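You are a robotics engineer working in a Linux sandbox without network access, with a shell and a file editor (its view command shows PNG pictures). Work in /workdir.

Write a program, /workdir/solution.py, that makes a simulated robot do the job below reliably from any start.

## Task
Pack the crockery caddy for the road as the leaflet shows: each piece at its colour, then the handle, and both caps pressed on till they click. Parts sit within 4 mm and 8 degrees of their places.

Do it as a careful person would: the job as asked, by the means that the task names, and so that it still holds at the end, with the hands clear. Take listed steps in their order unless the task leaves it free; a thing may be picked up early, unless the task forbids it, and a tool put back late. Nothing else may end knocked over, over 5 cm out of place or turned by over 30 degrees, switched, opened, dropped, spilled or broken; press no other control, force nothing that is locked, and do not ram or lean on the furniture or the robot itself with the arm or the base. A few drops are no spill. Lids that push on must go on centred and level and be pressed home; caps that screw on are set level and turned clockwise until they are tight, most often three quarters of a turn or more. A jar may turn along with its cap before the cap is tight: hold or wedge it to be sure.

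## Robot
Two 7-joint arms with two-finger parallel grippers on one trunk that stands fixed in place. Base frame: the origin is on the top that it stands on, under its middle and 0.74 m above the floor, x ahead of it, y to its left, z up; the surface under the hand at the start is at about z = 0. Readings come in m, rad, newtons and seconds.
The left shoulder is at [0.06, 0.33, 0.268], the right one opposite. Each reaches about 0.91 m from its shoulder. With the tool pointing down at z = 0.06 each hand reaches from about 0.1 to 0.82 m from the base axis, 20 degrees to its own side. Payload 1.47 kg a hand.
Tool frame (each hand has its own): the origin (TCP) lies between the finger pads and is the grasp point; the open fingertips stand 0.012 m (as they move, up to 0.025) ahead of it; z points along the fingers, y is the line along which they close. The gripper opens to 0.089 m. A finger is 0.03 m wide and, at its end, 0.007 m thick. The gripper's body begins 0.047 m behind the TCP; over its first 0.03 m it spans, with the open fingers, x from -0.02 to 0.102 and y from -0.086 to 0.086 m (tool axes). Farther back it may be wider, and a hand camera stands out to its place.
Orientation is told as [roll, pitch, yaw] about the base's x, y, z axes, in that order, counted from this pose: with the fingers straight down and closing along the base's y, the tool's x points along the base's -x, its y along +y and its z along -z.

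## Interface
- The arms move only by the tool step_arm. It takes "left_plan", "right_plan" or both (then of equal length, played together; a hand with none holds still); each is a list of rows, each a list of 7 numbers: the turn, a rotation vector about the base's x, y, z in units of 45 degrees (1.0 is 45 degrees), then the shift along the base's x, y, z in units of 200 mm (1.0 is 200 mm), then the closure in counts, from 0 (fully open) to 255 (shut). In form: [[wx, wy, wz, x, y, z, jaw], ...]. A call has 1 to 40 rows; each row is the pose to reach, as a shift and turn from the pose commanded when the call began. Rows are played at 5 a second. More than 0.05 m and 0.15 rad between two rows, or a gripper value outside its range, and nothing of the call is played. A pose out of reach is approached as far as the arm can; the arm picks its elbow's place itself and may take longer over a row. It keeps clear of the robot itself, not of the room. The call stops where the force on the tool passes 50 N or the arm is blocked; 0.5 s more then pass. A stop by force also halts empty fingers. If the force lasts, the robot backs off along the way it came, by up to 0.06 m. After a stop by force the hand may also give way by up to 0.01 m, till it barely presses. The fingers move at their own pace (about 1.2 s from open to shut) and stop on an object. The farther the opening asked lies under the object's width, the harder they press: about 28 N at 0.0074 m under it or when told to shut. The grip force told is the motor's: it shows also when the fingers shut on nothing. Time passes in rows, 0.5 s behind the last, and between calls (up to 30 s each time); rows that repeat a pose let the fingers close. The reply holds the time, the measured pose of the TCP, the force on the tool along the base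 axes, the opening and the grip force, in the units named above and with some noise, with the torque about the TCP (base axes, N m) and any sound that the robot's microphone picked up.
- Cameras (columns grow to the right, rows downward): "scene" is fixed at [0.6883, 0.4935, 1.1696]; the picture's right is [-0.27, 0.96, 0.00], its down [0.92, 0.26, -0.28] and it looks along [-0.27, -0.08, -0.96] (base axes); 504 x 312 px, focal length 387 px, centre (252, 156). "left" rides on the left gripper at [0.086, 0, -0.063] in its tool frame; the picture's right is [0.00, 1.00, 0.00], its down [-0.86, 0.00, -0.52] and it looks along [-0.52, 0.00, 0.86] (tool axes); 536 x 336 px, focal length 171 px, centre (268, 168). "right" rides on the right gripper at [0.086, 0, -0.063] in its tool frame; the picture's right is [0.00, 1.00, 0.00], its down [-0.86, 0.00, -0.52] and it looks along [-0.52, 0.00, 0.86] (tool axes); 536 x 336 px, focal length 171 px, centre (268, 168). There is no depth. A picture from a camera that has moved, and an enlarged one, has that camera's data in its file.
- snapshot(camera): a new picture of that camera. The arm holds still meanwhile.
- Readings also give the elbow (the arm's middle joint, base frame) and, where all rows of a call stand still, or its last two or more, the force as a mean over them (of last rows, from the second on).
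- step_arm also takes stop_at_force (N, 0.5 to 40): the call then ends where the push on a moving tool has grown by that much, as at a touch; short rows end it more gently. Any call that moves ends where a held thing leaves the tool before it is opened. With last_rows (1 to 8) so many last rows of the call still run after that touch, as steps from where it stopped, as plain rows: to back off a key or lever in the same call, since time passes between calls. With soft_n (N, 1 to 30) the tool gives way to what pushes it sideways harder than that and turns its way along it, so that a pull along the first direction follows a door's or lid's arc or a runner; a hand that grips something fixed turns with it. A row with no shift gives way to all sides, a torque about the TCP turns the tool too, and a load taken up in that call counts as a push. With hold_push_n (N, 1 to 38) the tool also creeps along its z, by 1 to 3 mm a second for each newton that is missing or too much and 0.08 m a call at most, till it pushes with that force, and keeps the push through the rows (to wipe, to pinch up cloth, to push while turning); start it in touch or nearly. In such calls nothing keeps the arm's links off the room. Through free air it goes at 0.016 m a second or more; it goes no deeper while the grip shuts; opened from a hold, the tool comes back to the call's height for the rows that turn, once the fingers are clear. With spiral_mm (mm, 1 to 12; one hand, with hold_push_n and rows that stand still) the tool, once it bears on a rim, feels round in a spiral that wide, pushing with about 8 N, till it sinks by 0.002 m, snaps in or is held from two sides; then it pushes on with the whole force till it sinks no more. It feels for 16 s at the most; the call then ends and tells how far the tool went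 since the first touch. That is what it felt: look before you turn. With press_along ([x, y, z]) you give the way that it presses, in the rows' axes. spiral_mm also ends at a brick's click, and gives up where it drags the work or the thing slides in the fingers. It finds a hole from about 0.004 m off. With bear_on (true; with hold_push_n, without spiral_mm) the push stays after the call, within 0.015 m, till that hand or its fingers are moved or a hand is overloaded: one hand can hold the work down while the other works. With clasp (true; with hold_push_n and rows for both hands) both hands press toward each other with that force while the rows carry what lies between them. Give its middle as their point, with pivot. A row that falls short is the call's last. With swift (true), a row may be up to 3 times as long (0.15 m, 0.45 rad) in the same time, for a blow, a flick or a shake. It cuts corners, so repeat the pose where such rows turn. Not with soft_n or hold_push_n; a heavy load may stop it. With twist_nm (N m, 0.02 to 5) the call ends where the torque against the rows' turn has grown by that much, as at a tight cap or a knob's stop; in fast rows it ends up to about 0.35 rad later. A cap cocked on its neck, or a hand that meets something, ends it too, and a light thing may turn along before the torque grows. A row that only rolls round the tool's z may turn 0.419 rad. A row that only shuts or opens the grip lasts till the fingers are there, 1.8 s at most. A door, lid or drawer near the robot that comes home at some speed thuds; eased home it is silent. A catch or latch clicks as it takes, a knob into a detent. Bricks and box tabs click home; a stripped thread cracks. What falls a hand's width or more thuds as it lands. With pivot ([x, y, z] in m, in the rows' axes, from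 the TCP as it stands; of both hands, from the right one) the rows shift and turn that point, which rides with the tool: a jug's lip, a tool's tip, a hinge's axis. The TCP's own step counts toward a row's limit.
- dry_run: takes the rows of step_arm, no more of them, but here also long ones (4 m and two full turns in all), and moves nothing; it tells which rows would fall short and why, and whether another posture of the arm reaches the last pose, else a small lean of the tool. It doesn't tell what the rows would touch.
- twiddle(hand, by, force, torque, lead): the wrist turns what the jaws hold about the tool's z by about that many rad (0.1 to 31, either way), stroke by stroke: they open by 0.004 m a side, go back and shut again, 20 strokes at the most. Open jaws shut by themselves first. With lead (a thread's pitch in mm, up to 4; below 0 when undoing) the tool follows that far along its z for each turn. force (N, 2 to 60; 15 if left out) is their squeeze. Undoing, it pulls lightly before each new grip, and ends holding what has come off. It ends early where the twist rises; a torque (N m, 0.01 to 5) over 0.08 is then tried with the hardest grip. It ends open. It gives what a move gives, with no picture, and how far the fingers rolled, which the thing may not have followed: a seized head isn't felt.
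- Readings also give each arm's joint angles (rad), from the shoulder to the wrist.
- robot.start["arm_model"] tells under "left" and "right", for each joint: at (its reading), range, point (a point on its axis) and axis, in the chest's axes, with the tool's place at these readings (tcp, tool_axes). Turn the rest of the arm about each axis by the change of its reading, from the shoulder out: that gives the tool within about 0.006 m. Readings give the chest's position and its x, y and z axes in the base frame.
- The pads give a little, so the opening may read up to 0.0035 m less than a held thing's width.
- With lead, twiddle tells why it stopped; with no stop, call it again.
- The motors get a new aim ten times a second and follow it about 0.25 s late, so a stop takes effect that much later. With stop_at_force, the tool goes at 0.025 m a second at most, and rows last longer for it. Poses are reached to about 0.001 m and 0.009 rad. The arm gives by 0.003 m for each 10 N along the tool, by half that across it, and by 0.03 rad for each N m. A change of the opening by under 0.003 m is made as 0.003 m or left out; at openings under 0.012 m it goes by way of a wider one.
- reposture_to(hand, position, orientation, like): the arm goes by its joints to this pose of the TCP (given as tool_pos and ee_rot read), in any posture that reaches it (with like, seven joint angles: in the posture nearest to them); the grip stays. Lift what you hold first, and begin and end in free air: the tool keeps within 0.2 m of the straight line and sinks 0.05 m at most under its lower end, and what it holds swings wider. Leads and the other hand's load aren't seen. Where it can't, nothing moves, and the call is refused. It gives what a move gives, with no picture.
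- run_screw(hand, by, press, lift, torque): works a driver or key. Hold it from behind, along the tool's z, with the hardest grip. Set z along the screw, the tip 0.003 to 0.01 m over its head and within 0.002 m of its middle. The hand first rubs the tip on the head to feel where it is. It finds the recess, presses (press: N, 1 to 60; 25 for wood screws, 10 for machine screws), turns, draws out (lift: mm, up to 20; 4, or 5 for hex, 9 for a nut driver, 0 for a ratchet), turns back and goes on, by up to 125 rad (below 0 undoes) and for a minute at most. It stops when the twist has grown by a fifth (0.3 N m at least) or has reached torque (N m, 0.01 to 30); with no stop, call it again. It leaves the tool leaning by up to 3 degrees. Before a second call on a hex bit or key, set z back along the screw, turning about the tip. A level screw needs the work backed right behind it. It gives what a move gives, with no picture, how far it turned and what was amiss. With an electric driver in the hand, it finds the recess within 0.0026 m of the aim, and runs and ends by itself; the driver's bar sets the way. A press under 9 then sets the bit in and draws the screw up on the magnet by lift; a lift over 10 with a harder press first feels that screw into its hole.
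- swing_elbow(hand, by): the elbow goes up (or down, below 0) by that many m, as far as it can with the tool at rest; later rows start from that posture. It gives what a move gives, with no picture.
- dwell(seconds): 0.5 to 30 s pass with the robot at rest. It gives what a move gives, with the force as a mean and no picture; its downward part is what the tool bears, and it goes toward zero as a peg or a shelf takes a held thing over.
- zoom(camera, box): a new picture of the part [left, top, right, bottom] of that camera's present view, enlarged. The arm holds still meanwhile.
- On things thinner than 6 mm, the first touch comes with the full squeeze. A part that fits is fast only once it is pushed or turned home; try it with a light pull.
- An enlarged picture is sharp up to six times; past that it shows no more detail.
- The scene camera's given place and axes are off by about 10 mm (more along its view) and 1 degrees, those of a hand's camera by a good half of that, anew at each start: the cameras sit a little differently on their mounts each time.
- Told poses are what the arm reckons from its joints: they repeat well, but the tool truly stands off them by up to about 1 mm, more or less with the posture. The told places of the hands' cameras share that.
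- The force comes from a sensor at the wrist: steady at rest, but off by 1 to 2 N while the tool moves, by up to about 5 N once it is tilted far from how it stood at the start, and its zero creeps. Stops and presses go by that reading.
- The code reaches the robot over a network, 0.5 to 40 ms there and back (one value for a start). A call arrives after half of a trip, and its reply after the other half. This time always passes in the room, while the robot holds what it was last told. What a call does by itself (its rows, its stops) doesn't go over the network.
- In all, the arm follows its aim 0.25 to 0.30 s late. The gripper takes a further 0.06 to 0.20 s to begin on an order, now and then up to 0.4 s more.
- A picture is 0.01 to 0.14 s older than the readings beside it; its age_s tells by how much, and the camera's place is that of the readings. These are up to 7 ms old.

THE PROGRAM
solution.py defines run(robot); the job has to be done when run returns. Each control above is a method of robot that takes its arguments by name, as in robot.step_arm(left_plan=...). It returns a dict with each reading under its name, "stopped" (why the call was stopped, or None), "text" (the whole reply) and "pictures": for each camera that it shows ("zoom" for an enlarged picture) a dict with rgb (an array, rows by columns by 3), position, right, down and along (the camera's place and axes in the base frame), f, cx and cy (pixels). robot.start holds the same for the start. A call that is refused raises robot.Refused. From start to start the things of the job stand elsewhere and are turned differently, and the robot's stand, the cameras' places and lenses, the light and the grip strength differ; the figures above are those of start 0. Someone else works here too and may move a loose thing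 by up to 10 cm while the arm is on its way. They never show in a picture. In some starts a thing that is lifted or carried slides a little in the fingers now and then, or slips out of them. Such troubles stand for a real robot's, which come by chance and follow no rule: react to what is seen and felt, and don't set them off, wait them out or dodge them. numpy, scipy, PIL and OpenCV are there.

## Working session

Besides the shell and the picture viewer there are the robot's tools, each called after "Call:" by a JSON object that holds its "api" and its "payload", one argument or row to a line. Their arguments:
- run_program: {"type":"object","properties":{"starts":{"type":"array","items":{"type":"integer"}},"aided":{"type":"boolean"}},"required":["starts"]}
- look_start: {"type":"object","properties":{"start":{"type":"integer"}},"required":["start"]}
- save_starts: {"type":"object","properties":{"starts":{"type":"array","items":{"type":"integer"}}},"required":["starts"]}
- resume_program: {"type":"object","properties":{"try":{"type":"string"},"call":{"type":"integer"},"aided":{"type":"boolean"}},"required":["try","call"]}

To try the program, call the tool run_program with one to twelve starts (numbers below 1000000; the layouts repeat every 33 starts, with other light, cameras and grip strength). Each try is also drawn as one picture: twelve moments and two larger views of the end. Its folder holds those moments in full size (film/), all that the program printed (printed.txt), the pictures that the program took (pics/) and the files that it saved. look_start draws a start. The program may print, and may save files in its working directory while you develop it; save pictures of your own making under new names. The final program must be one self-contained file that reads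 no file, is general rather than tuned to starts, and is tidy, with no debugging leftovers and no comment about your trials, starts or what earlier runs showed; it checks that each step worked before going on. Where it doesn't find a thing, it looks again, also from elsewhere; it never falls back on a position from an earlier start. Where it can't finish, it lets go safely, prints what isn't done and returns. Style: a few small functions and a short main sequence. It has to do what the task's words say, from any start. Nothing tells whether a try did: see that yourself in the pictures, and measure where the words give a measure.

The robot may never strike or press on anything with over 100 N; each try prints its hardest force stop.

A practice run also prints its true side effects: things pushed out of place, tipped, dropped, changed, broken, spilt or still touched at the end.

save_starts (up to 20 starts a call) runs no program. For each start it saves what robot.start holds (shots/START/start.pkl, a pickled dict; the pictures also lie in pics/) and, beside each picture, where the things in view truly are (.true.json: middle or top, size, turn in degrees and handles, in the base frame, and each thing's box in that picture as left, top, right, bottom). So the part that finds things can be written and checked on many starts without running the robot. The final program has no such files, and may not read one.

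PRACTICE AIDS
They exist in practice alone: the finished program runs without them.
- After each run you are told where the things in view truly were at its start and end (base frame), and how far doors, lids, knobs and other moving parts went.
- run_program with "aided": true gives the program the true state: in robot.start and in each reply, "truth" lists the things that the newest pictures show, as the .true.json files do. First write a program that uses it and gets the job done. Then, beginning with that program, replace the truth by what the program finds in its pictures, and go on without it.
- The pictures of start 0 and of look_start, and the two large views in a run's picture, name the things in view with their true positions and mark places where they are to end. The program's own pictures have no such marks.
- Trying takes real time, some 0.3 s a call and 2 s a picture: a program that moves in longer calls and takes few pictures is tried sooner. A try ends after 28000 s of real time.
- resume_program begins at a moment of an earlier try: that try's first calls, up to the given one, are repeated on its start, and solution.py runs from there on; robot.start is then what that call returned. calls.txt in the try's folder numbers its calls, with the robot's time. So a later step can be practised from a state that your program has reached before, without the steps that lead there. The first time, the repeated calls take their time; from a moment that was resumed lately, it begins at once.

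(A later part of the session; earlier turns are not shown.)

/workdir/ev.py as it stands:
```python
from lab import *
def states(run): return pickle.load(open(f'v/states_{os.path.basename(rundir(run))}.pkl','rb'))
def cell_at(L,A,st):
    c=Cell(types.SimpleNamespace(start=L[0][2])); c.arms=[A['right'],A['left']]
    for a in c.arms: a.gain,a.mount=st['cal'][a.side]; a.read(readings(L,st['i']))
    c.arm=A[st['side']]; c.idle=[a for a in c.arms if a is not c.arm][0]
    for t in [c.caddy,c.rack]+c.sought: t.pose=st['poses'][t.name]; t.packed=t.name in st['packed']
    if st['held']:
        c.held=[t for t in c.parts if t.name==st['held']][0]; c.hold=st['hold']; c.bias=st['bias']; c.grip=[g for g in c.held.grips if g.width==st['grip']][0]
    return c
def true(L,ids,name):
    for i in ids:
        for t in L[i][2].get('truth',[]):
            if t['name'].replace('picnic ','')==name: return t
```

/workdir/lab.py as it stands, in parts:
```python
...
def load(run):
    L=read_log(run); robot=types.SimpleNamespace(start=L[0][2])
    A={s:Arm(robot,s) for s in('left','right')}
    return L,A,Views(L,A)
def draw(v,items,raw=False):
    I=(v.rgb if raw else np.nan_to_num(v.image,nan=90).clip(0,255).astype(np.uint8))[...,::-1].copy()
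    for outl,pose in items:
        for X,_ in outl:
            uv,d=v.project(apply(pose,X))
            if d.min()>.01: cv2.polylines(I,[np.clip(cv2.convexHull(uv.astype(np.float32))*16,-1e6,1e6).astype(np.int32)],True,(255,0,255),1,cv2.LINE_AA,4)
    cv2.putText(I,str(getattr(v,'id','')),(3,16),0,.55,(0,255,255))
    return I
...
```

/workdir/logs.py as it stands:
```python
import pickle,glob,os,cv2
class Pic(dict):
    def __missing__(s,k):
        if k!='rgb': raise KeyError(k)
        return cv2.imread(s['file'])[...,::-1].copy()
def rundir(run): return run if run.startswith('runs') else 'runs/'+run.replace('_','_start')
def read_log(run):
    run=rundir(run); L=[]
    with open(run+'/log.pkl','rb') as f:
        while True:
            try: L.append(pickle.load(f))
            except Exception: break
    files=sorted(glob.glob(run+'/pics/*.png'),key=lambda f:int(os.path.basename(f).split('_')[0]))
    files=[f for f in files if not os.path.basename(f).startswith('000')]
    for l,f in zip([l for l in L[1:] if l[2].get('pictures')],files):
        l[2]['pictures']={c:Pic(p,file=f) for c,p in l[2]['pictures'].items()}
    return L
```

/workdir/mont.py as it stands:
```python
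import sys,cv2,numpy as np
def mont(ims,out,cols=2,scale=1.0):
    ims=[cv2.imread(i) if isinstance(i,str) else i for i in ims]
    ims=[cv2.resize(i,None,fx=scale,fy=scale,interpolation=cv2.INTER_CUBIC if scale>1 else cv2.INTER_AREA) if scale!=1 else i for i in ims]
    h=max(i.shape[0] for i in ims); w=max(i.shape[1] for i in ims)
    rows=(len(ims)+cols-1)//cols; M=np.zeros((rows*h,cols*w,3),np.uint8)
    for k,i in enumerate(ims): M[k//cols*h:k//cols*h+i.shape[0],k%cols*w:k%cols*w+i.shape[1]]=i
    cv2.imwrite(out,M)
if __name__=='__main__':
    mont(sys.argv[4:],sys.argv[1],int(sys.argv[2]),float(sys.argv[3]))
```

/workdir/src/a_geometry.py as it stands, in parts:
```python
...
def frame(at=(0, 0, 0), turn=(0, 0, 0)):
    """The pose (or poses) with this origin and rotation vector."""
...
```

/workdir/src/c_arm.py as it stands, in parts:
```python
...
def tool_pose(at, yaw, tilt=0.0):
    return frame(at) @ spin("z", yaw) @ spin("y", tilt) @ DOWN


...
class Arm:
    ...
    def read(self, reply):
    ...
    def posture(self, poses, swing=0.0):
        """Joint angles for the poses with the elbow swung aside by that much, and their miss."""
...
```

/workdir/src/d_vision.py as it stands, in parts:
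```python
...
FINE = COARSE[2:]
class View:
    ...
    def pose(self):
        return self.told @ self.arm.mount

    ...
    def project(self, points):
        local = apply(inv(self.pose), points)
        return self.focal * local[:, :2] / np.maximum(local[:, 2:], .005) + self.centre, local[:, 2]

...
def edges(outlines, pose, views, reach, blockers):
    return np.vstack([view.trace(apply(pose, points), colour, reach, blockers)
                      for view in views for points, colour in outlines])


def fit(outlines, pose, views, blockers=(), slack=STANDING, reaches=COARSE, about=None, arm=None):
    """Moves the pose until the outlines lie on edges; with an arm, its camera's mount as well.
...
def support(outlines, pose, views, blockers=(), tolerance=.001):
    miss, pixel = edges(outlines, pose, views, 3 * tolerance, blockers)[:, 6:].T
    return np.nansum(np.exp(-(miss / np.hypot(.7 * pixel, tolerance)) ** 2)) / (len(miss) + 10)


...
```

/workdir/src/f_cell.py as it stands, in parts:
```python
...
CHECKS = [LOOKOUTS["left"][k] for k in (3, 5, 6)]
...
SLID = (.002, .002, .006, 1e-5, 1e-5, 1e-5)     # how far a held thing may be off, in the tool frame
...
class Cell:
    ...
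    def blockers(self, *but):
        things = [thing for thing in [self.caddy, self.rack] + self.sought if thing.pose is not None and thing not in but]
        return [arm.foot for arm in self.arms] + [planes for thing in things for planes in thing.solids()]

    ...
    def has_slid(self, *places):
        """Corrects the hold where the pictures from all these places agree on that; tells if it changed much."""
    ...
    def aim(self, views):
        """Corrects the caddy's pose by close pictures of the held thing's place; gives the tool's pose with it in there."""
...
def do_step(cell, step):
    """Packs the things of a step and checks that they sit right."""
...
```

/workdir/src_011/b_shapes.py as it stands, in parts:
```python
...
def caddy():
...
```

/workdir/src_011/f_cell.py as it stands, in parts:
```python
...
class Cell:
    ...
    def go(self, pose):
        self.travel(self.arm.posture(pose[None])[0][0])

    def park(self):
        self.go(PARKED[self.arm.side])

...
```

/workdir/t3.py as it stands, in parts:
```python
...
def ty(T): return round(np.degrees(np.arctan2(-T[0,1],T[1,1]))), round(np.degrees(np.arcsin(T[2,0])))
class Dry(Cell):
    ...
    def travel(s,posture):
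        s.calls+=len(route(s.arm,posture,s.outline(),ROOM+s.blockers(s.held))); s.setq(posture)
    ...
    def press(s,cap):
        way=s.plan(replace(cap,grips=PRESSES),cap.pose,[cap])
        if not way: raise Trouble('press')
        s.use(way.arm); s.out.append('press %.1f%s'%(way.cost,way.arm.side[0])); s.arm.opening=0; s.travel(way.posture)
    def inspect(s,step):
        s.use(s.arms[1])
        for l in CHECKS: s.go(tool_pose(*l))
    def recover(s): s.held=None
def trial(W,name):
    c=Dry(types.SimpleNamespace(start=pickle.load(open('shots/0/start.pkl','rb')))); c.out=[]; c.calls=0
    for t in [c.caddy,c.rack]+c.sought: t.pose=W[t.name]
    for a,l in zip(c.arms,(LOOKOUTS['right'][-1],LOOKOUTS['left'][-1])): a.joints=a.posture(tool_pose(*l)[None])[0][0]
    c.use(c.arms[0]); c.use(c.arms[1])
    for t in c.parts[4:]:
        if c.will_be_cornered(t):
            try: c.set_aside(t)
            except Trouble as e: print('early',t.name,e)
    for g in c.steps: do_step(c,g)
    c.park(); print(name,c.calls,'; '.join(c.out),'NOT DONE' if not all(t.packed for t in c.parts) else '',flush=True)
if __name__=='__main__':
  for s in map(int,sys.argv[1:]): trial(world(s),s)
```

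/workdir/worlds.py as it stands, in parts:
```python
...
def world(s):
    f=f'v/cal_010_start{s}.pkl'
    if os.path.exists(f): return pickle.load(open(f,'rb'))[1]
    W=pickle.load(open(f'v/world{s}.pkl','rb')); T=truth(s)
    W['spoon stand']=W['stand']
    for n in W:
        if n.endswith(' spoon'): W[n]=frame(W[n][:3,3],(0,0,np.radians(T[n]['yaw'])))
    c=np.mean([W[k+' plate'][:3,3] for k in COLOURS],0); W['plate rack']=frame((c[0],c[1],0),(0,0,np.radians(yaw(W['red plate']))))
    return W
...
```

```bash
cd /workdir && python - <<'E'
s=open('t3.py').read()
s=s.replace("ROOM+","").replace("for l in CHECKS: s.go(tool_pose(*l))","for l in CHECKS: s.travel(s.arm.posture(tool_pose(*l)[None])[0][0])\n        return True").replace("c.park();","c.travel(c.arm.parked);")
s=s.replace("    for g in c.steps: do_step(c,g)\n","    try:\n        for g in c.steps: do_step(c,g)\n    except Trouble as e: print(e)\n")
s=s.replace("s.out.append('press %.1f%s'%(way.cost,way.arm.side[0]))","s.out.append('press %.1f%s%s'%(way.cost,way.arm.side[0],ty(cap.pose@way.hold)))")
open('t3.py','w').write(s)
s=open('worlds.py').read()
s=s.replace("    f=f'v/cal_010_start{s}.pkl'\n    if os.path.exists(f): return pickle.load(open(f,'rb'))[1]\n","    for f in sorted(glob.glob(f'v/cal_*_start{s}.pkl'))[::-1]: return pickle.load(open(f,'rb'))[1]\n")
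open('worlds.py','w').write(s)
s=open('ev.py').read().replace("c.arms=[A['right'],A['left']]","c.arms=[A['right'],A['left']]; c.arms[0].other,c.arms[1].other=c.arms[::-1]")
open('ev.py','w').write(s)
E
ls v/*.pkl | tr '\n' ' '
cat > t.py <<'E'
from ev import *
import lab
OUT=[]
lab.note=lambda *a: OUT.append(a)
for run in sys.argv[1:]:
    L,A,V=load(run); S=states(run); print(run); first=None
    for k,st in enumerate(S):
        if st['what']=='rise' and st['held'] and (first is None or first['held']!=st['held'] or not np.allclose(first['bias'],st['bias'])):
            first=st; c=cell_at(L,A,st); th=c.held; views=[V[st['i']-1],V[st['i']]]; arm=c.arm
            if L[st['i']-1][0]!='snapshot': views=views[1:]
            seen=fit(th.shape.outlines,th.pose,views,c.blockers(th),SLID,FINE,about=arm.pose)
            across=arm.pose[:3,1]*(arm.pose[:3,1]@(seen-th.pose)[:3,3]); origin=frame(across)@th.pose
            hold,bias=inv(origin)@arm.pose,inv(arm.pose)@origin@inv(seen)@arm.pose; sup=support(th.shape.outlines,seen,views,c.blockers(th))
        if st['what']=='has_slid': hi=st['i']
        if st['what']!='aim': continue
        c=cell_at(L,A,st); i=st['i']; c.hold,c.bias=hold,bias
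        ids=[hi-2,hi-1] if L[hi-2][0]=='snapshot' else [hi-1]
        OUT.clear(); low=[V[i+1],V[i+2]]; c.has_slid([V[j] for j in ids],low)
        taken=[o for o in OUT if o[-1]]
        desc=' '.join('%s t%.0f %s>%s'%(o[1].round(0).astype(int),o[2],o[3].round(2),o[4].round(2)) for o in taken)
        OUT.clear(); c.aim(low)
        if taken or sup<.4 or norm(OUT[0][1][:2])>1.3: print(i,st['held'],'sup %.2f'%sup,'caddy',OUT[0][1][:2].round(1),desc)
E
python t.py 011_4 011_10 011_7 > v/o1.txt & python t.py 011_11 011_6 011_9 > v/o2.txt; wait; cat v/o1.txt v/o2.txt | tr -s ' '
```

```text
v/cal0.pkl v/cal1.pkl v/cal11.pkl v/cal3.pkl v/cal4.pkl v/cal5.pkl v/cal7.pkl v/cal9.pkl v/cal_007_start1.pkl v/cal_009_start1.pkl v/cal_010_start10.pkl v/cal_010_start11.pkl v/cal_010_start2.pkl v/cal_010_start3.pkl v/cal_010_start4.pkl v/cal_010_start5.pkl v/cal_010_start6.pkl v/cal_010_start7.pkl v/cal_010_start9.pkl v/cal_011_start10.pkl v/cal_011_start11.pkl v/cal_011_start4.pkl v/cal_011_start5.pkl v/cal_011_start6.pkl v/cal_011_start7.pkl v/cal_011_start9.pkl v/states_011_start10.pkl v/states_011_start11.pkl v/states_011_start4.pkl v/states_011_start5.pkl v/states_011_start6.pkl v/states_011_start7.pkl v/states_011_start9.pkl v/world0.pkl v/world1.pkl v/world11.pkl v/world3.pkl v/world4.pkl v/world5.pkl v/world7.pkl v/world9.pkl 011_4
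158 red plate sup 0.79 caddy [-0.3 0.1] [-8 0 -8] t4 [0.55 0.61]>[0.72 0.78]
238 green plate sup 0.71 caddy [ 0.1 -0.1] [ -9 0 -13] t0 [0.59 0.64]>[0.73 0.77]
522 yellow egg cup sup 0.76 caddy [-2. 0.3] 
556 green egg cup sup 0.71 caddy [1.3 0.8] 
651 red spoon sup 0.61 caddy [-0.3 -0. ] [3 0 4] t0 [0.5 0.52]>[0.63 0.68]
707 yellow spoon sup 0.73 caddy [-0.1 -0.1] [-1 1 -3] t0 [0.37 0.46]>[0.59 0.71]
881 handle sup 0.65 caddy [-0.2 0.5] [1 1 0] t0 [0.44 0.41]>[0.6 0.59]
929 right cap sup 0.81 caddy [-0.3 -0.9] [0 1 0] t0 [0.61 0.58]>[0.75 0.71]
977 left cap sup 0.74 caddy [0.5 1.4] 
011_10
181 green plate sup 0.67 caddy [-0.1 -0.3] [ -4 2 -14] t0 [0.34 0.36]>[0.51 0.51]
328 blue cup sup 0.93 caddy [-0. -0.] [ 1 1 -1] t0 [0.56 0.47]>[0.91 0.91]
363 yellow cup sup 0.73 caddy [ 0.7 -1.4] 
452 red egg cup sup 0.85 caddy [ 2.3 -2.2] 
485 yellow egg cup sup 0.68 caddy [-2.8 2.2] 
617 red spoon sup 0.74 caddy [0.9 0.2] [0 1 1] t0 [0.36 0.34]>[0.79 0.69]
663 yellow spoon sup 0.73 caddy [-1.3 -0.1] [2 1 1] t0 [0.26 0.43]>[0.65 0.73]
784 salt pot sup 0.79 caddy [ 0. -0.4] [0 1 0] t0 [0.61 0.51]>[0.81 0.77]
881 right cap sup 0.57 caddy [-0.2 -0.6] [ 0 2 -1] t0 [0.35 0.31]>[0.72 0.72]
926 left cap sup 0.80 caddy [-0.4 2. ] 
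011_7
299 blue cup sup 0.94 caddy [0. 0.] [0 1 0] t0 [0.28 0.59]>[0.81 0.87]
422 red egg cup sup 0.78 caddy [-0.8 0.3] [ 1 -1 0] t0 [0.48 0.51]>[0.65 0.8 ]
456 yellow egg cup sup 0.68 caddy [-3.1 2.3] 
793 handle sup 0.71 caddy [-0. 0.7] [2 0 0] t0 [0.23 0.24]>[0.53 0.54]
842 right cap sup 0.82 caddy [-0.3 -0.9] [0 1 0] t0 [0.56 0.53]>[0.71 0.73]
892 left cap sup 0.76 caddy [-0.5 1.3] [1 0 0] t0 [0.57 0.59]>[0.8 0.74]
011_11
160 yellow plate sup 0.77 caddy [-0.2 -0.3] [-2 -2 -8] t1 [0.53 0.56]>[0.76 0.74]
191 green plate sup 0.73 caddy [ 0.1 -0.1] [-3 -2 -1] t1 [0.48 0.48]>[0.73 0.71]
224 blue plate sup 0.79 caddy [0.1 0.1] [ 0 -1 -2] t1 [0.53 0.57]>[0.75 0.72]
405 blue cup sup 0.81 caddy [-0.1 -0.1] [ 0 -3 2] t2 [0.22 0.33]>[0.56 0.53]
440 blue cup sup 0.81 caddy [-0.1 -0.1] [-1 -8 2] t5 [0.16 0.11]>[0.66 0.49]
474 yellow cup sup 0.69 caddy [1.4 0.8] 
564 red egg cup sup 0.73 caddy [-0.5 -0.1] [ 1 -1 1] t0 [0.57 0.6 ]>[0.71 0.83]
735 red spoon sup 0.69 caddy [-0.2 0.2] [ 3 -1 2] t0 [0.44 0.4 ]>[0.61 0.72]
773 yellow spoon sup 0.64 caddy [-0.1 0.1] [ 3 -1 3] t0 [0.44 0.47]>[0.72 0.78]
840 blue spoon sup 0.69 caddy [0.1 0.2] [2 0 1] t0 [0.58 0.61]>[0.72 0.73]
953 handle sup 0.55 caddy [ 0.7 -0.3] [ 1 0 -1] t0 [0.33 0.16]>[0.47 0.48]
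1005 right cap sup 0.81 caddy [-0.2 -1.1] [1 0 1] t0 [0.39 0.53]>[0.61 0.66]
1051 left cap sup 0.78 caddy [0.2 1.3] 
1093 left cap sup 0.55 caddy [ 1.1 -0.9] 
1179 left cap sup 0.54 caddy [1.3 0.8] 
011_6
230 blue plate sup 0.73 caddy [0.2 0.1] [-4 3 -8] t2 [0.46 0.42]>[0.79 0.82]
294 green plate sup 0.67 caddy [ 0.1 -0.2] [ -9 1 -13] t0 [0.36 0.34]>[0.53 0.52]
353 red cup sup 0.79 caddy [0.2 0.8] [ 0 -2 2] t3 [0.41 0.43]>[0.53 0.64]
430 yellow cup sup 0.73 caddy [-1.1 0.9] 
661 blue egg cup sup 0.73 caddy [1.8 0.4] [-3 0 1] t18 [0.32 0.43]>[0.69 0.7 ]
685 blue egg cup sup 0.73 caddy [-0.5 -0. ] [0 0 2] t0 [0.34 0.31]>[0.67 0.48]
701 blue egg cup sup 0.73 caddy [ 1. -0.4] [ 1 -1 2] t0 [0.25 0.33]>[0.67 0.52]
769 blue egg cup sup 0.71 caddy [1.7 0.4] 
795 blue egg cup sup 0.71 caddy [0.3 0.3] [ 1 1 11] t0 [0.07 0.03]>[0.66 0.51]
863 green cup sup 0.55 caddy [ 0.1 -0.4] [-6 -2 0] t0 [0.38 0.21]>[0.7 0.58]
953 yellow spoon sup 0.76 caddy [0.8 0.4] [-1 1 0] t0 [0.45 0.42]>[0.76 0.74]
994 green spoon sup 0.74 caddy [-0.5 -0.5] [-2 2 -3] t0 [0.5 0.35]>[0.67 0.7 ]
1133 handle sup 0.65 caddy [-0.5 0.3] [0 1 0] t0 [0.34 0.31]>[0.57 0.59]
011_9
234 blue plate sup 0.69 caddy [0.4 0.4] [-11 2 -4] t6 [0.43 0.52]>[0.75 0.77]
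338 blue plate sup 0.65 caddy [-0.1 0.2] [-16 2 -14] t5 [0.44 0.33]>[0.75 0.7 ]
464 yellow cup sup 0.55 caddy [0.3 0.2] [ 0 -1 -1] t0 [0.45 0.45]>[0.62 0.64]
647 blue egg cup sup 0.86 caddy [-0.5 0. ] [0 0 1] t0 [0.58 0.56]>[0.75 0.68]
797 green spoon sup 0.78 caddy [-0.5 0.3] [-1 1 0] t3 [0.55 0.46]>[0.67 0.73]
1160 right cap sup 0.26 caddy [-0.5 -0.1] [ 0 1 -5] t0 [0.09 0.03]>[0.82 0.69]
```

```bash
cd /workdir && cat > t2.py <<'E'
from ev import *
ims=[]
for run,i in (('011_10',452),('011_4',522),('011_10',926)):
    L,A,V=load(run); st=[s for s in states(run) if s['what']=='aim' and s['i']==i][0]
    c=cell_at(L,A,st); low=[V[i+1],V[i+2]]; P=c.caddy.pose; c.aim(low)
    for v in low:
        I=draw(v,[(c.caddy.shape.outlines,P)])
        rows=edges(c.caddy.shape.outlines,P,[v],.005,c.blockers())
        rows=rows[np.isfinite(rows[:,6])]
        for p in v.project(rows[:,:3]+rows[:,3:6]*rows[:,6:7]/(rows[:,3:6]**2).sum(1,keepdims=True))[0]: cv2.circle(I,tuple(np.rint(p).astype(int).tolist()),1,(255,255,0),-1)
        ims.append(I)
mont(ims,'v/a.png',2,1.2)
E
python t2.py
```

```text
  caddy [ 2.2559 -2.1011 -0.1092] 0.5805
  caddy [-2.119   0.2843  0.1063] 0.7558
  caddy [-0.3966  1.9847 -0.4071] 0.5524
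```

View /workdir/v/a.png

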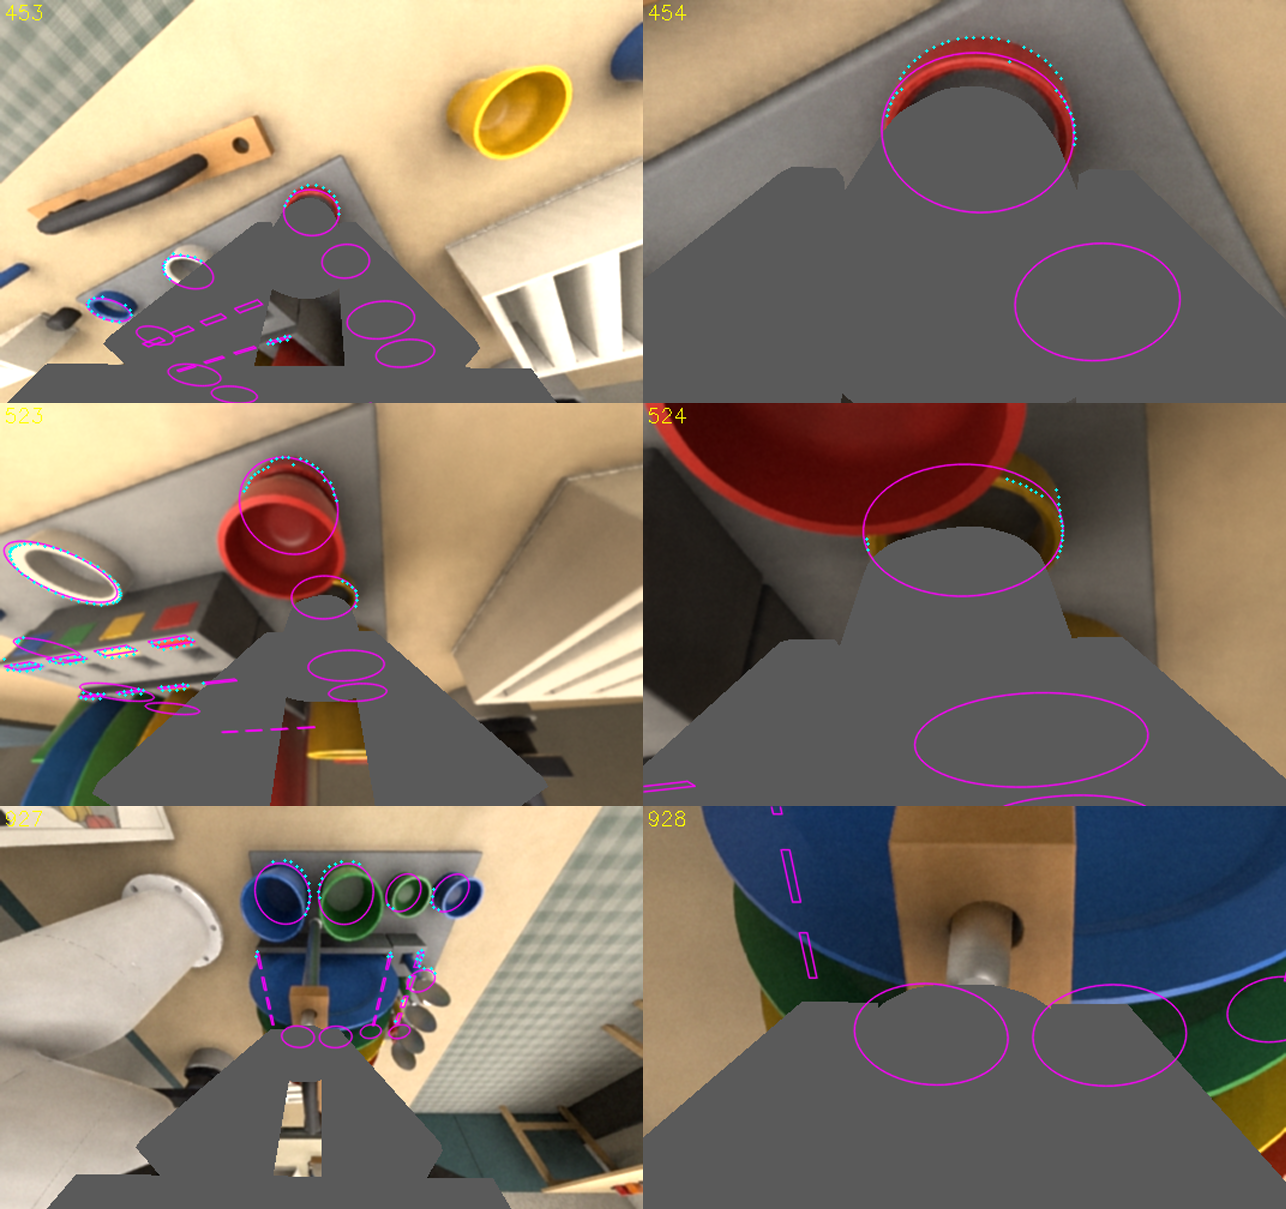

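```bash
cd /workdir && ls && wc -l src/*.py && cat build.sh && cat src/a_*.py src/b_*.py
```

```text
ba.py
build.sh
caddy_fit.pkl
cal16.pkl
devlib.py
e1.py
e2.py
e3.py
ev.py
fit2.py
fit3.py
fit4.py
fit5.py
fit6.py
fit7.py
fit8.py
fit9.py
fit_caddy.py
holds.py
kin.py
kin_test.py
lab.py
logs.py
mkhold.py
mont.py
pick.py
pics
plates.py
pp.py
rect.py
replay.py
runs
sh.py
shots
showlog.py
solution.py
src
src_010
src_011
start0
t.py
t2.py
t3.py
t4.py
tr.py
v
vis.py
worlds.py
   98 src/a_geometry.py
  178 src/b_shapes.py
  148 src/c_arm.py
  231 src/d_vision.py
   38 src/dev.py
  148 src/e_plan.py
  456 src/f_cell.py
   18 src/x_survey.py
 1315 total
#!/bin/bash
cd /workdir
if [ "$1" = final ]; then cat src/[a-f]_*.py | grep -v '^ *note(' > solution.py; else cat src/[a-f]_*.py src/dev.py > solution.py; fi
python -c "import ast;ast.parse(open('solution.py').read())" && wc -l solution.py
"""Packs the crockery caddy: plates, cups, egg cups, spoons, salt pot, handle and two caps.

Things are found by fitting their outlines to the hand cameras' pictures. Grasps and paths are
chosen against a model of all that stands on the table. Lengths are in m, angles in rad, and a
pose is a 4 x 4 matrix in the base frame.
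"""
from copy import copy
from dataclasses import dataclass, replace
from functools import cache

import cv2
import numpy as np
from numpy.linalg import inv, norm
from scipy.spatial import ConvexHull
from scipy.spatial.transform import Rotation


class Trouble(Exception):
    """A step did not work."""


# ---------------------------------------------------------------- geometry

def frame(at=(0, 0, 0), turn=(0, 0, 0)):
    """The pose (or poses) with this origin and rotation vector."""
    at, turn = np.broadcast_arrays(np.array(at, float), np.array(turn, float))
    pose = np.tile(np.eye(4), at.shape[:-1] + (1, 1))
    pose[..., :3, :3] = Rotation.from_rotvec(turn.reshape(-1, 3).copy()).as_matrix().reshape(at.shape + (3,))
    pose[..., :3, 3] = at
    return pose


def spin(axis, angles):
    return frame(turn=np.multiply.outer(angles, np.eye(3)["xyz".index(axis)]))


def lifted(pose, height):
    return frame(np.multiply.outer(height, (0, 0, 1))) @ pose


def apply(pose, points):
    return points @ pose[..., :3, :3].swapaxes(-1, -2) + pose[..., None, :3, 3]


def offset(start, end):
    """The shift and the turn, along the base's axes, that lead from one pose to another."""
    turn = Rotation.from_matrix(end[..., :3, :3] @ start[..., :3, :3].swapaxes(-1, -2))
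    return end[..., :3, 3] - start[..., :3, 3], turn.as_rotvec()


def moved(pose, shift, turn):
    result = frame(turn=turn) @ pose
    result[..., :3, 3] = pose[..., :3, 3] + shift
    return result


def box(xs, ys, zs):
    return np.stack(np.meshgrid(xs, ys, zs, indexing="ij"), -1).reshape(-1, 3).astype(float)


def lathe(*profile, at=(0, 0), n=60):
    """Points on the circles (radius, height) round an upright axis."""
    a = np.arange(n) * 2 * np.pi / n
    return np.vstack([np.c_[at[0] + r * np.cos(a), at[1] + r * np.sin(a), np.full(n, z)] for r, z in profile])


def solid(points):
    """The convex hull of the points, as planes: its faces and bevels on its edges."""
    bevels = np.delete(box(*[(-1, 0, 1)] * 3), 13, 0)
    normals = np.r_[ConvexHull(points).equations[:, :3], bevels / norm(bevels, axis=1, keepdims=True)]
    normals = np.unique(normals.round(6), axis=0)
    return np.c_[normals, -(points @ normals.T).max(0)]


def column(radius, bottom, top, at=(0, 0)):
    return solid(lathe((radius * 1.02, bottom), (radius * 1.02, top), at=at, n=12))


def gap(planes, points):
    """How far the points lie outside a solid."""
    result = np.full(points.shape[:-1], -np.inf)
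    for some in np.array_split(planes, 1 + result.size * len(planes) // 500000):
        result = np.maximum(result, (points @ some[:, :3].T + some[:, 3]).max(-1, initial=-np.inf))
    return result


def hidden(solids, eye, points):
    """Which of the points lie behind one of the solids, seen from the eye."""
    result = np.zeros(len(points), bool)
    rays = points - eye
    reach = 1 - .003 / norm(rays, axis=1)
    for planes in solids:
        rate = rays @ planes[:, :3].T + 1e-12
        cross = -(planes[:, :3] @ eye + planes[:, 3]) / rate
        enter = np.where(rate < 0, cross, 0).max(1)
        result |= enter < np.minimum(np.where(rate > 0, cross, 1).min(1), reach)
    return result


# ---------------------------------------------------------------- the things of the job

COLOURS = ("red", "yellow", "green", "blue")
LANES = {colour: (k - 1.5) * .036 for k, colour in enumerate(COLOURS)}
CUP_RINGS = dict(red=(-.049, -.125), blue=(-.049, .125), yellow=(.025, -.125), green=(.025, .125))
EGG_RINGS = dict(red=(.155, -.125), yellow=(.097, -.125), green=(.097, .125), blue=(.155, .125))
SALT_RING, POSTS = (.157, 0), ((-.012, -.084), (-.012, .084))
FLOOR, SHOULDER, PIN_TIP, CAP_TOP = .008, .182, .206, .0173
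ROUND, YAWS = (spin("z", np.arange(n) * 2 * np.pi / n) for n in (24, 36))
UPRIGHT, LEANS, BOTH_SIDES = ROUND[:1], tuple(np.arange(-5, 6) * .17), (0, np.pi)
STANDING = (.03, .03, 1e-5, 1e-5, 1e-5, .5)


@dataclass
class Shape:
    """How a kind of thing looks and what room it takes, in its own frame."""
    outlines: list          # (points, colour): convex features whose edges show in a picture
    solids: list            # convex bodies
    marks: list             # (points, colour, weight): where a colour speaks for or against the thing
    rests: np.ndarray       # the attitudes in which it is looked for
    alike: np.ndarray = None    # the turns that leave it as it is
    doubts: np.ndarray = None   # the turns that only leave its first outline as it is
    slack: tuple = STANDING     # how far a fit may shift and turn it

    @property
    def points(self):
        return np.vstack([points for points, _ in self.outlines])

    @property
    def middle(self):
        return (self.points.min(0, keepdims=True) + self.points.max(0)) / 2


@dataclass
class Grip:
    """How a kind of thing is taken: the fingers close along its x and may lean about the pivot."""
    pivot: tuple
    bite: float             # how far the fingertips go past the pivot
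    width: float
    opening: float
    leans: tuple = LEANS
    sides: tuple = (0,)     # the turns about z from which the hand may come
    slope: float = 0        # of the faces that the fingers close on

    @property
    def loose(self):
        """The opening that lets it go."""
        return max(self.width + .007, .014)


@dataclass(eq=False)
class Thing:
    name: str
    shape: Shape
    grips: tuple = ()           # the ways to take it, the best first
    seat: np.ndarray = None     # its place, in the caddy's frame
    entry: float = 0            # how far above its place it first meets the caddy
    pose: np.ndarray = None
    packed: bool = False
    troubles: int = 0

    @property
    def points(self):
        return apply(self.pose, self.shape.points)

    def solids(self):
        return [planes @ inv(self.pose) for planes in self.shape.solids]


def vessel(colour, *profile, rim=True):
    """A round thing with this outer profile, from the foot to the top."""
    (foot, _), (radius, height) = profile[0], max(profile)
    height = profile[-1][1]
    outlines = [(lathe(*profile), colour)] + rim * [(lathe(profile[-1]), colour)]
    marks = [(lathe((.6 * foot, .3 * height), (.7 * radius, .9 * height), n=8), colour, 1),
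             (lathe((foot + .01, 0), (radius + .008, height), n=8), colour, -1)]
    return Shape(outlines, [column(radius, 0, height)], marks, UPRIGHT, ROUND)


def on_edge(points):
    """Points laid out round z, stood up round x."""
    return points[:, (2, 1, 0)]


def plate(colour):
    rim, upper = on_edge(lathe((.085, .007), (.085, .004), n=120)), on_edge(lathe((.079, .005), n=24))
    upper = upper[upper[:, 2] > .03]
    solids = [solid(on_edge(lathe(*faces, n=16))) for faces in [((.086, .007), (.086, .004)), ((.069, .004), (.059, -.007))]]
    return Shape([(rim, colour)], solids, [(upper, colour, 1), (upper * (1, 1.2, 1.2), colour, -1)],
                 rests=lifted(YAWS[:18] @ spin("y", -.06), .089), alike=UPRIGHT,
                 slack=(.03, .03, .0002, 1e-5, .001, .5))


def spoon(colour):
    stem = vessel(colour, (.0057, 0), (.0057, .076), rim=False)
    bowl = on_edge(lathe(*[(k, .0034 - .0074 * (1 - k * k)) for k in (1, .8, .55, .2)], n=40))
    bowl = bowl * (1, .016, .0243) + (0, 0, .1215)
    marks = [(box([0], [0], np.linspace(.01, .07, 7)), colour, 1), (lathe((.014, .02), (.014, .06), n=8), colour, -1)]
    return Shape(stem.outlines + [(bowl, "any")],
                 [column(.006, 0, .1), solid(box((-.004, .004), (-.016, .016), (.097, .146)))],
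                 marks, UPRIGHT, UPRIGHT, doubts=ROUND, slack=(.03, .03, .002, 1e-5, 1e-5, .5))


def salt_pot():
    lid = (.0171, .048), (.0171, .055), (.0132, .061)
    outlines = [(lathe(*profile), "any") for profile in (lid, lid[2:], ((.017, 0), lid[0]))]
    marks = [(lathe((.007, .061), n=6), "grey", 1), (lathe((.03, .061), (.03, 0), n=8), "grey", -1)]
    return Shape(outlines, [column(.017, 0, .062)], marks, UPRIGHT, ROUND)


def handle():
    bar, arch = box((-.0129, .0129), (-.1, .1), (0, .012)), lathe((.0058, -.04), (.0058, .04))[:, (0, 2, 1)] + (0, 0, .044)
    holes = [(lathe((.0052, .012), at=(0, y)), "black") for y in (-.084, .084)]
    marks = [(box([0], np.linspace(-.04, .04, 7), [.044]), "black", 1), (box((-.014, .014), (-.03, .03), [.044]), "black", -1),
             (box((-.006, .006), (-.095, -.07, .07, .095), [.012]), "wood", 1)]
    return Shape([(bar, "wood"), (arch, "black")] + holes,
                 [solid(bar), solid(box((-.006, .006), (-.058, .058), (0, .05)))], marks, YAWS[:18], ROUND[::12])


def caddy():
    rings = ([(at, .0318, .0335, colour) for colour, at in CUP_RINGS.items()]
             + [(at, .0206, .0175, colour) for colour, at in EGG_RINGS.items()] + [(SALT_RING, .0212, .022, "white")])
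    outlines = [(lathe((r, z), at=at), colour) for at, r, z, colour in rings]
    for colour, y in LANES.items():
        for xs, z in [((.1228, .1288), .0523), ((.0833, .086), .0582), ((-.086, -.0833), .0582)]:
            outlines.append((box(xs, (y - .011, y + .011), [z]), colour))
    solids = [solid(box(*spans)) for spans in [((-.087, .182), (-.165, .165), (0, FLOOR)),
                                               ((-.086, .086), (-.072, .072), (0, .058)),
                                               ((.086, .132), (-.072, .072), (0, .052))]]
    solids += [column(r - .002, 0, z - .001, at) for at, r, z, _ in rings]
    solids += [column(r, 0, z, at) for at in POSTS for r, z in [(.007, SHOULDER), (.0045, PIN_TIP)]]
    marks = [(lathe((r - .002, z), at=at, n=10), colour, 1) for at, r, z, colour in rings[:8]]
    marks.append((box(np.linspace(-.07, .16, 5), np.linspace(-.07, .07, 4), [.03]), "grey", 3))
    return Shape(outlines, solids, marks, YAWS)


def stand():
    body = box((-.022, .022), (-.072, .072), (0, .047))
    marks = [(box((-.015, .015), np.linspace(-.066, .066, 7), [.047]), "white", 1),
             (box((-.035, .035), np.linspace(-.085, .085, 7), [.047]), "white", -1)]
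    return Shape([(body, "any"), (body[1::2], "white")], [solid(body)], marks, YAWS[:18])


def leaflet():
    lean = spin("y", -np.pi / 6)
    face = apply(lean, box([0], (-.2126, .2126), (0, .33)))
    marks = [(apply(lean, box([0], np.linspace(-w, w, 9), zs)), "paper", weight)
             for w, zs, weight in [(.2, (.012, .16, .32), 1), (.24, (.345,), -.5)]]
    marks += [(apply(lean, box([0], (-.23, .23), np.linspace(.02, .3, 5))), "paper", -.5),
              (box([.015], np.linspace(-.2, .2, 9), [0]), "paper", -.5)]
    return Shape([(face, "any")], [solid(np.r_[face, face * (1, 1, 0)])], marks, YAWS)


RACK = Shape([], [solid(box((-.073, .073), (-.087, .087), (0, .056)))], [], UPRIGHT)


def steps():
    """The leaflet's steps in their order, each with the things that it packs."""
    def seat(x, y, z=FLOOR, yaw=0):
        return frame((x, y, z), (0, 0, yaw))

    # A plate stands against its slot's wall, and on a facet of its rim so that it does not roll.
    plates = [Thing(c + " plate", plate(c), [Grip((.0052, 0, .0815), .005, .003, .02, LEANS[1:-1], BOTH_SIDES, .05)],
                    seat(0, y - .0017, FLOOR + .0843, np.pi / 2) @ spin("x", np.pi / 24), .052) for c, y in LANES.items()]
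    cups = [Thing(c + " cup", vessel(c, (.0257, 0), (.0301, .085)), [Grip((0, 0, .082), .013, .06, .08)], seat(*at), .027)
            for c, at in CUP_RINGS.items()]
    egg_cups = [Thing(c + " egg cup", vessel(c, (.0158, 0), (.0211, .031), (.0211, .038)),
                      [Grip((0, 0, .032), .01, .042, .06)], seat(*at), .011) for c, at in EGG_RINGS.items()]
    by_bowl = Grip((0, 0, .1215), .007, .007, .03, sides=BOTH_SIDES)
    by_stem = Grip((0, 0, .066), .012, .0114, .05, (-1.02, -.85, 1.02), np.arange(24) * np.pi / 12)
    spoons = [Thing(c + " spoon", spoon(c), [by_bowl, by_stem], seat(.11, y, yaw=np.pi / 2), .046) for c, y in LANES.items()]
    salt = Thing("salt pot", salt_pot(), [Grip((0, 0, .047), .012, .034, .054)], seat(*SALT_RING), .016)
    top = Thing("handle", handle(), [Grip((0, 0, .044), .012, .0114, .035)], seat(POSTS[0][0], 0, SHOULDER), .025)
    caps = [Thing(side + " cap", vessel("black", (.0114, 0), (.0114, .015), (.0095, CAP_TOP), rim=False),
                  [Grip((0, 0, .011), .006, .0228, .042)], seat(*at, SHOULDER + .012), .013)
            for side, at in zip(("right", "left"), POSTS)]
    return [plates, cups, egg_cups, spoons, [salt], [top], caps]
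```

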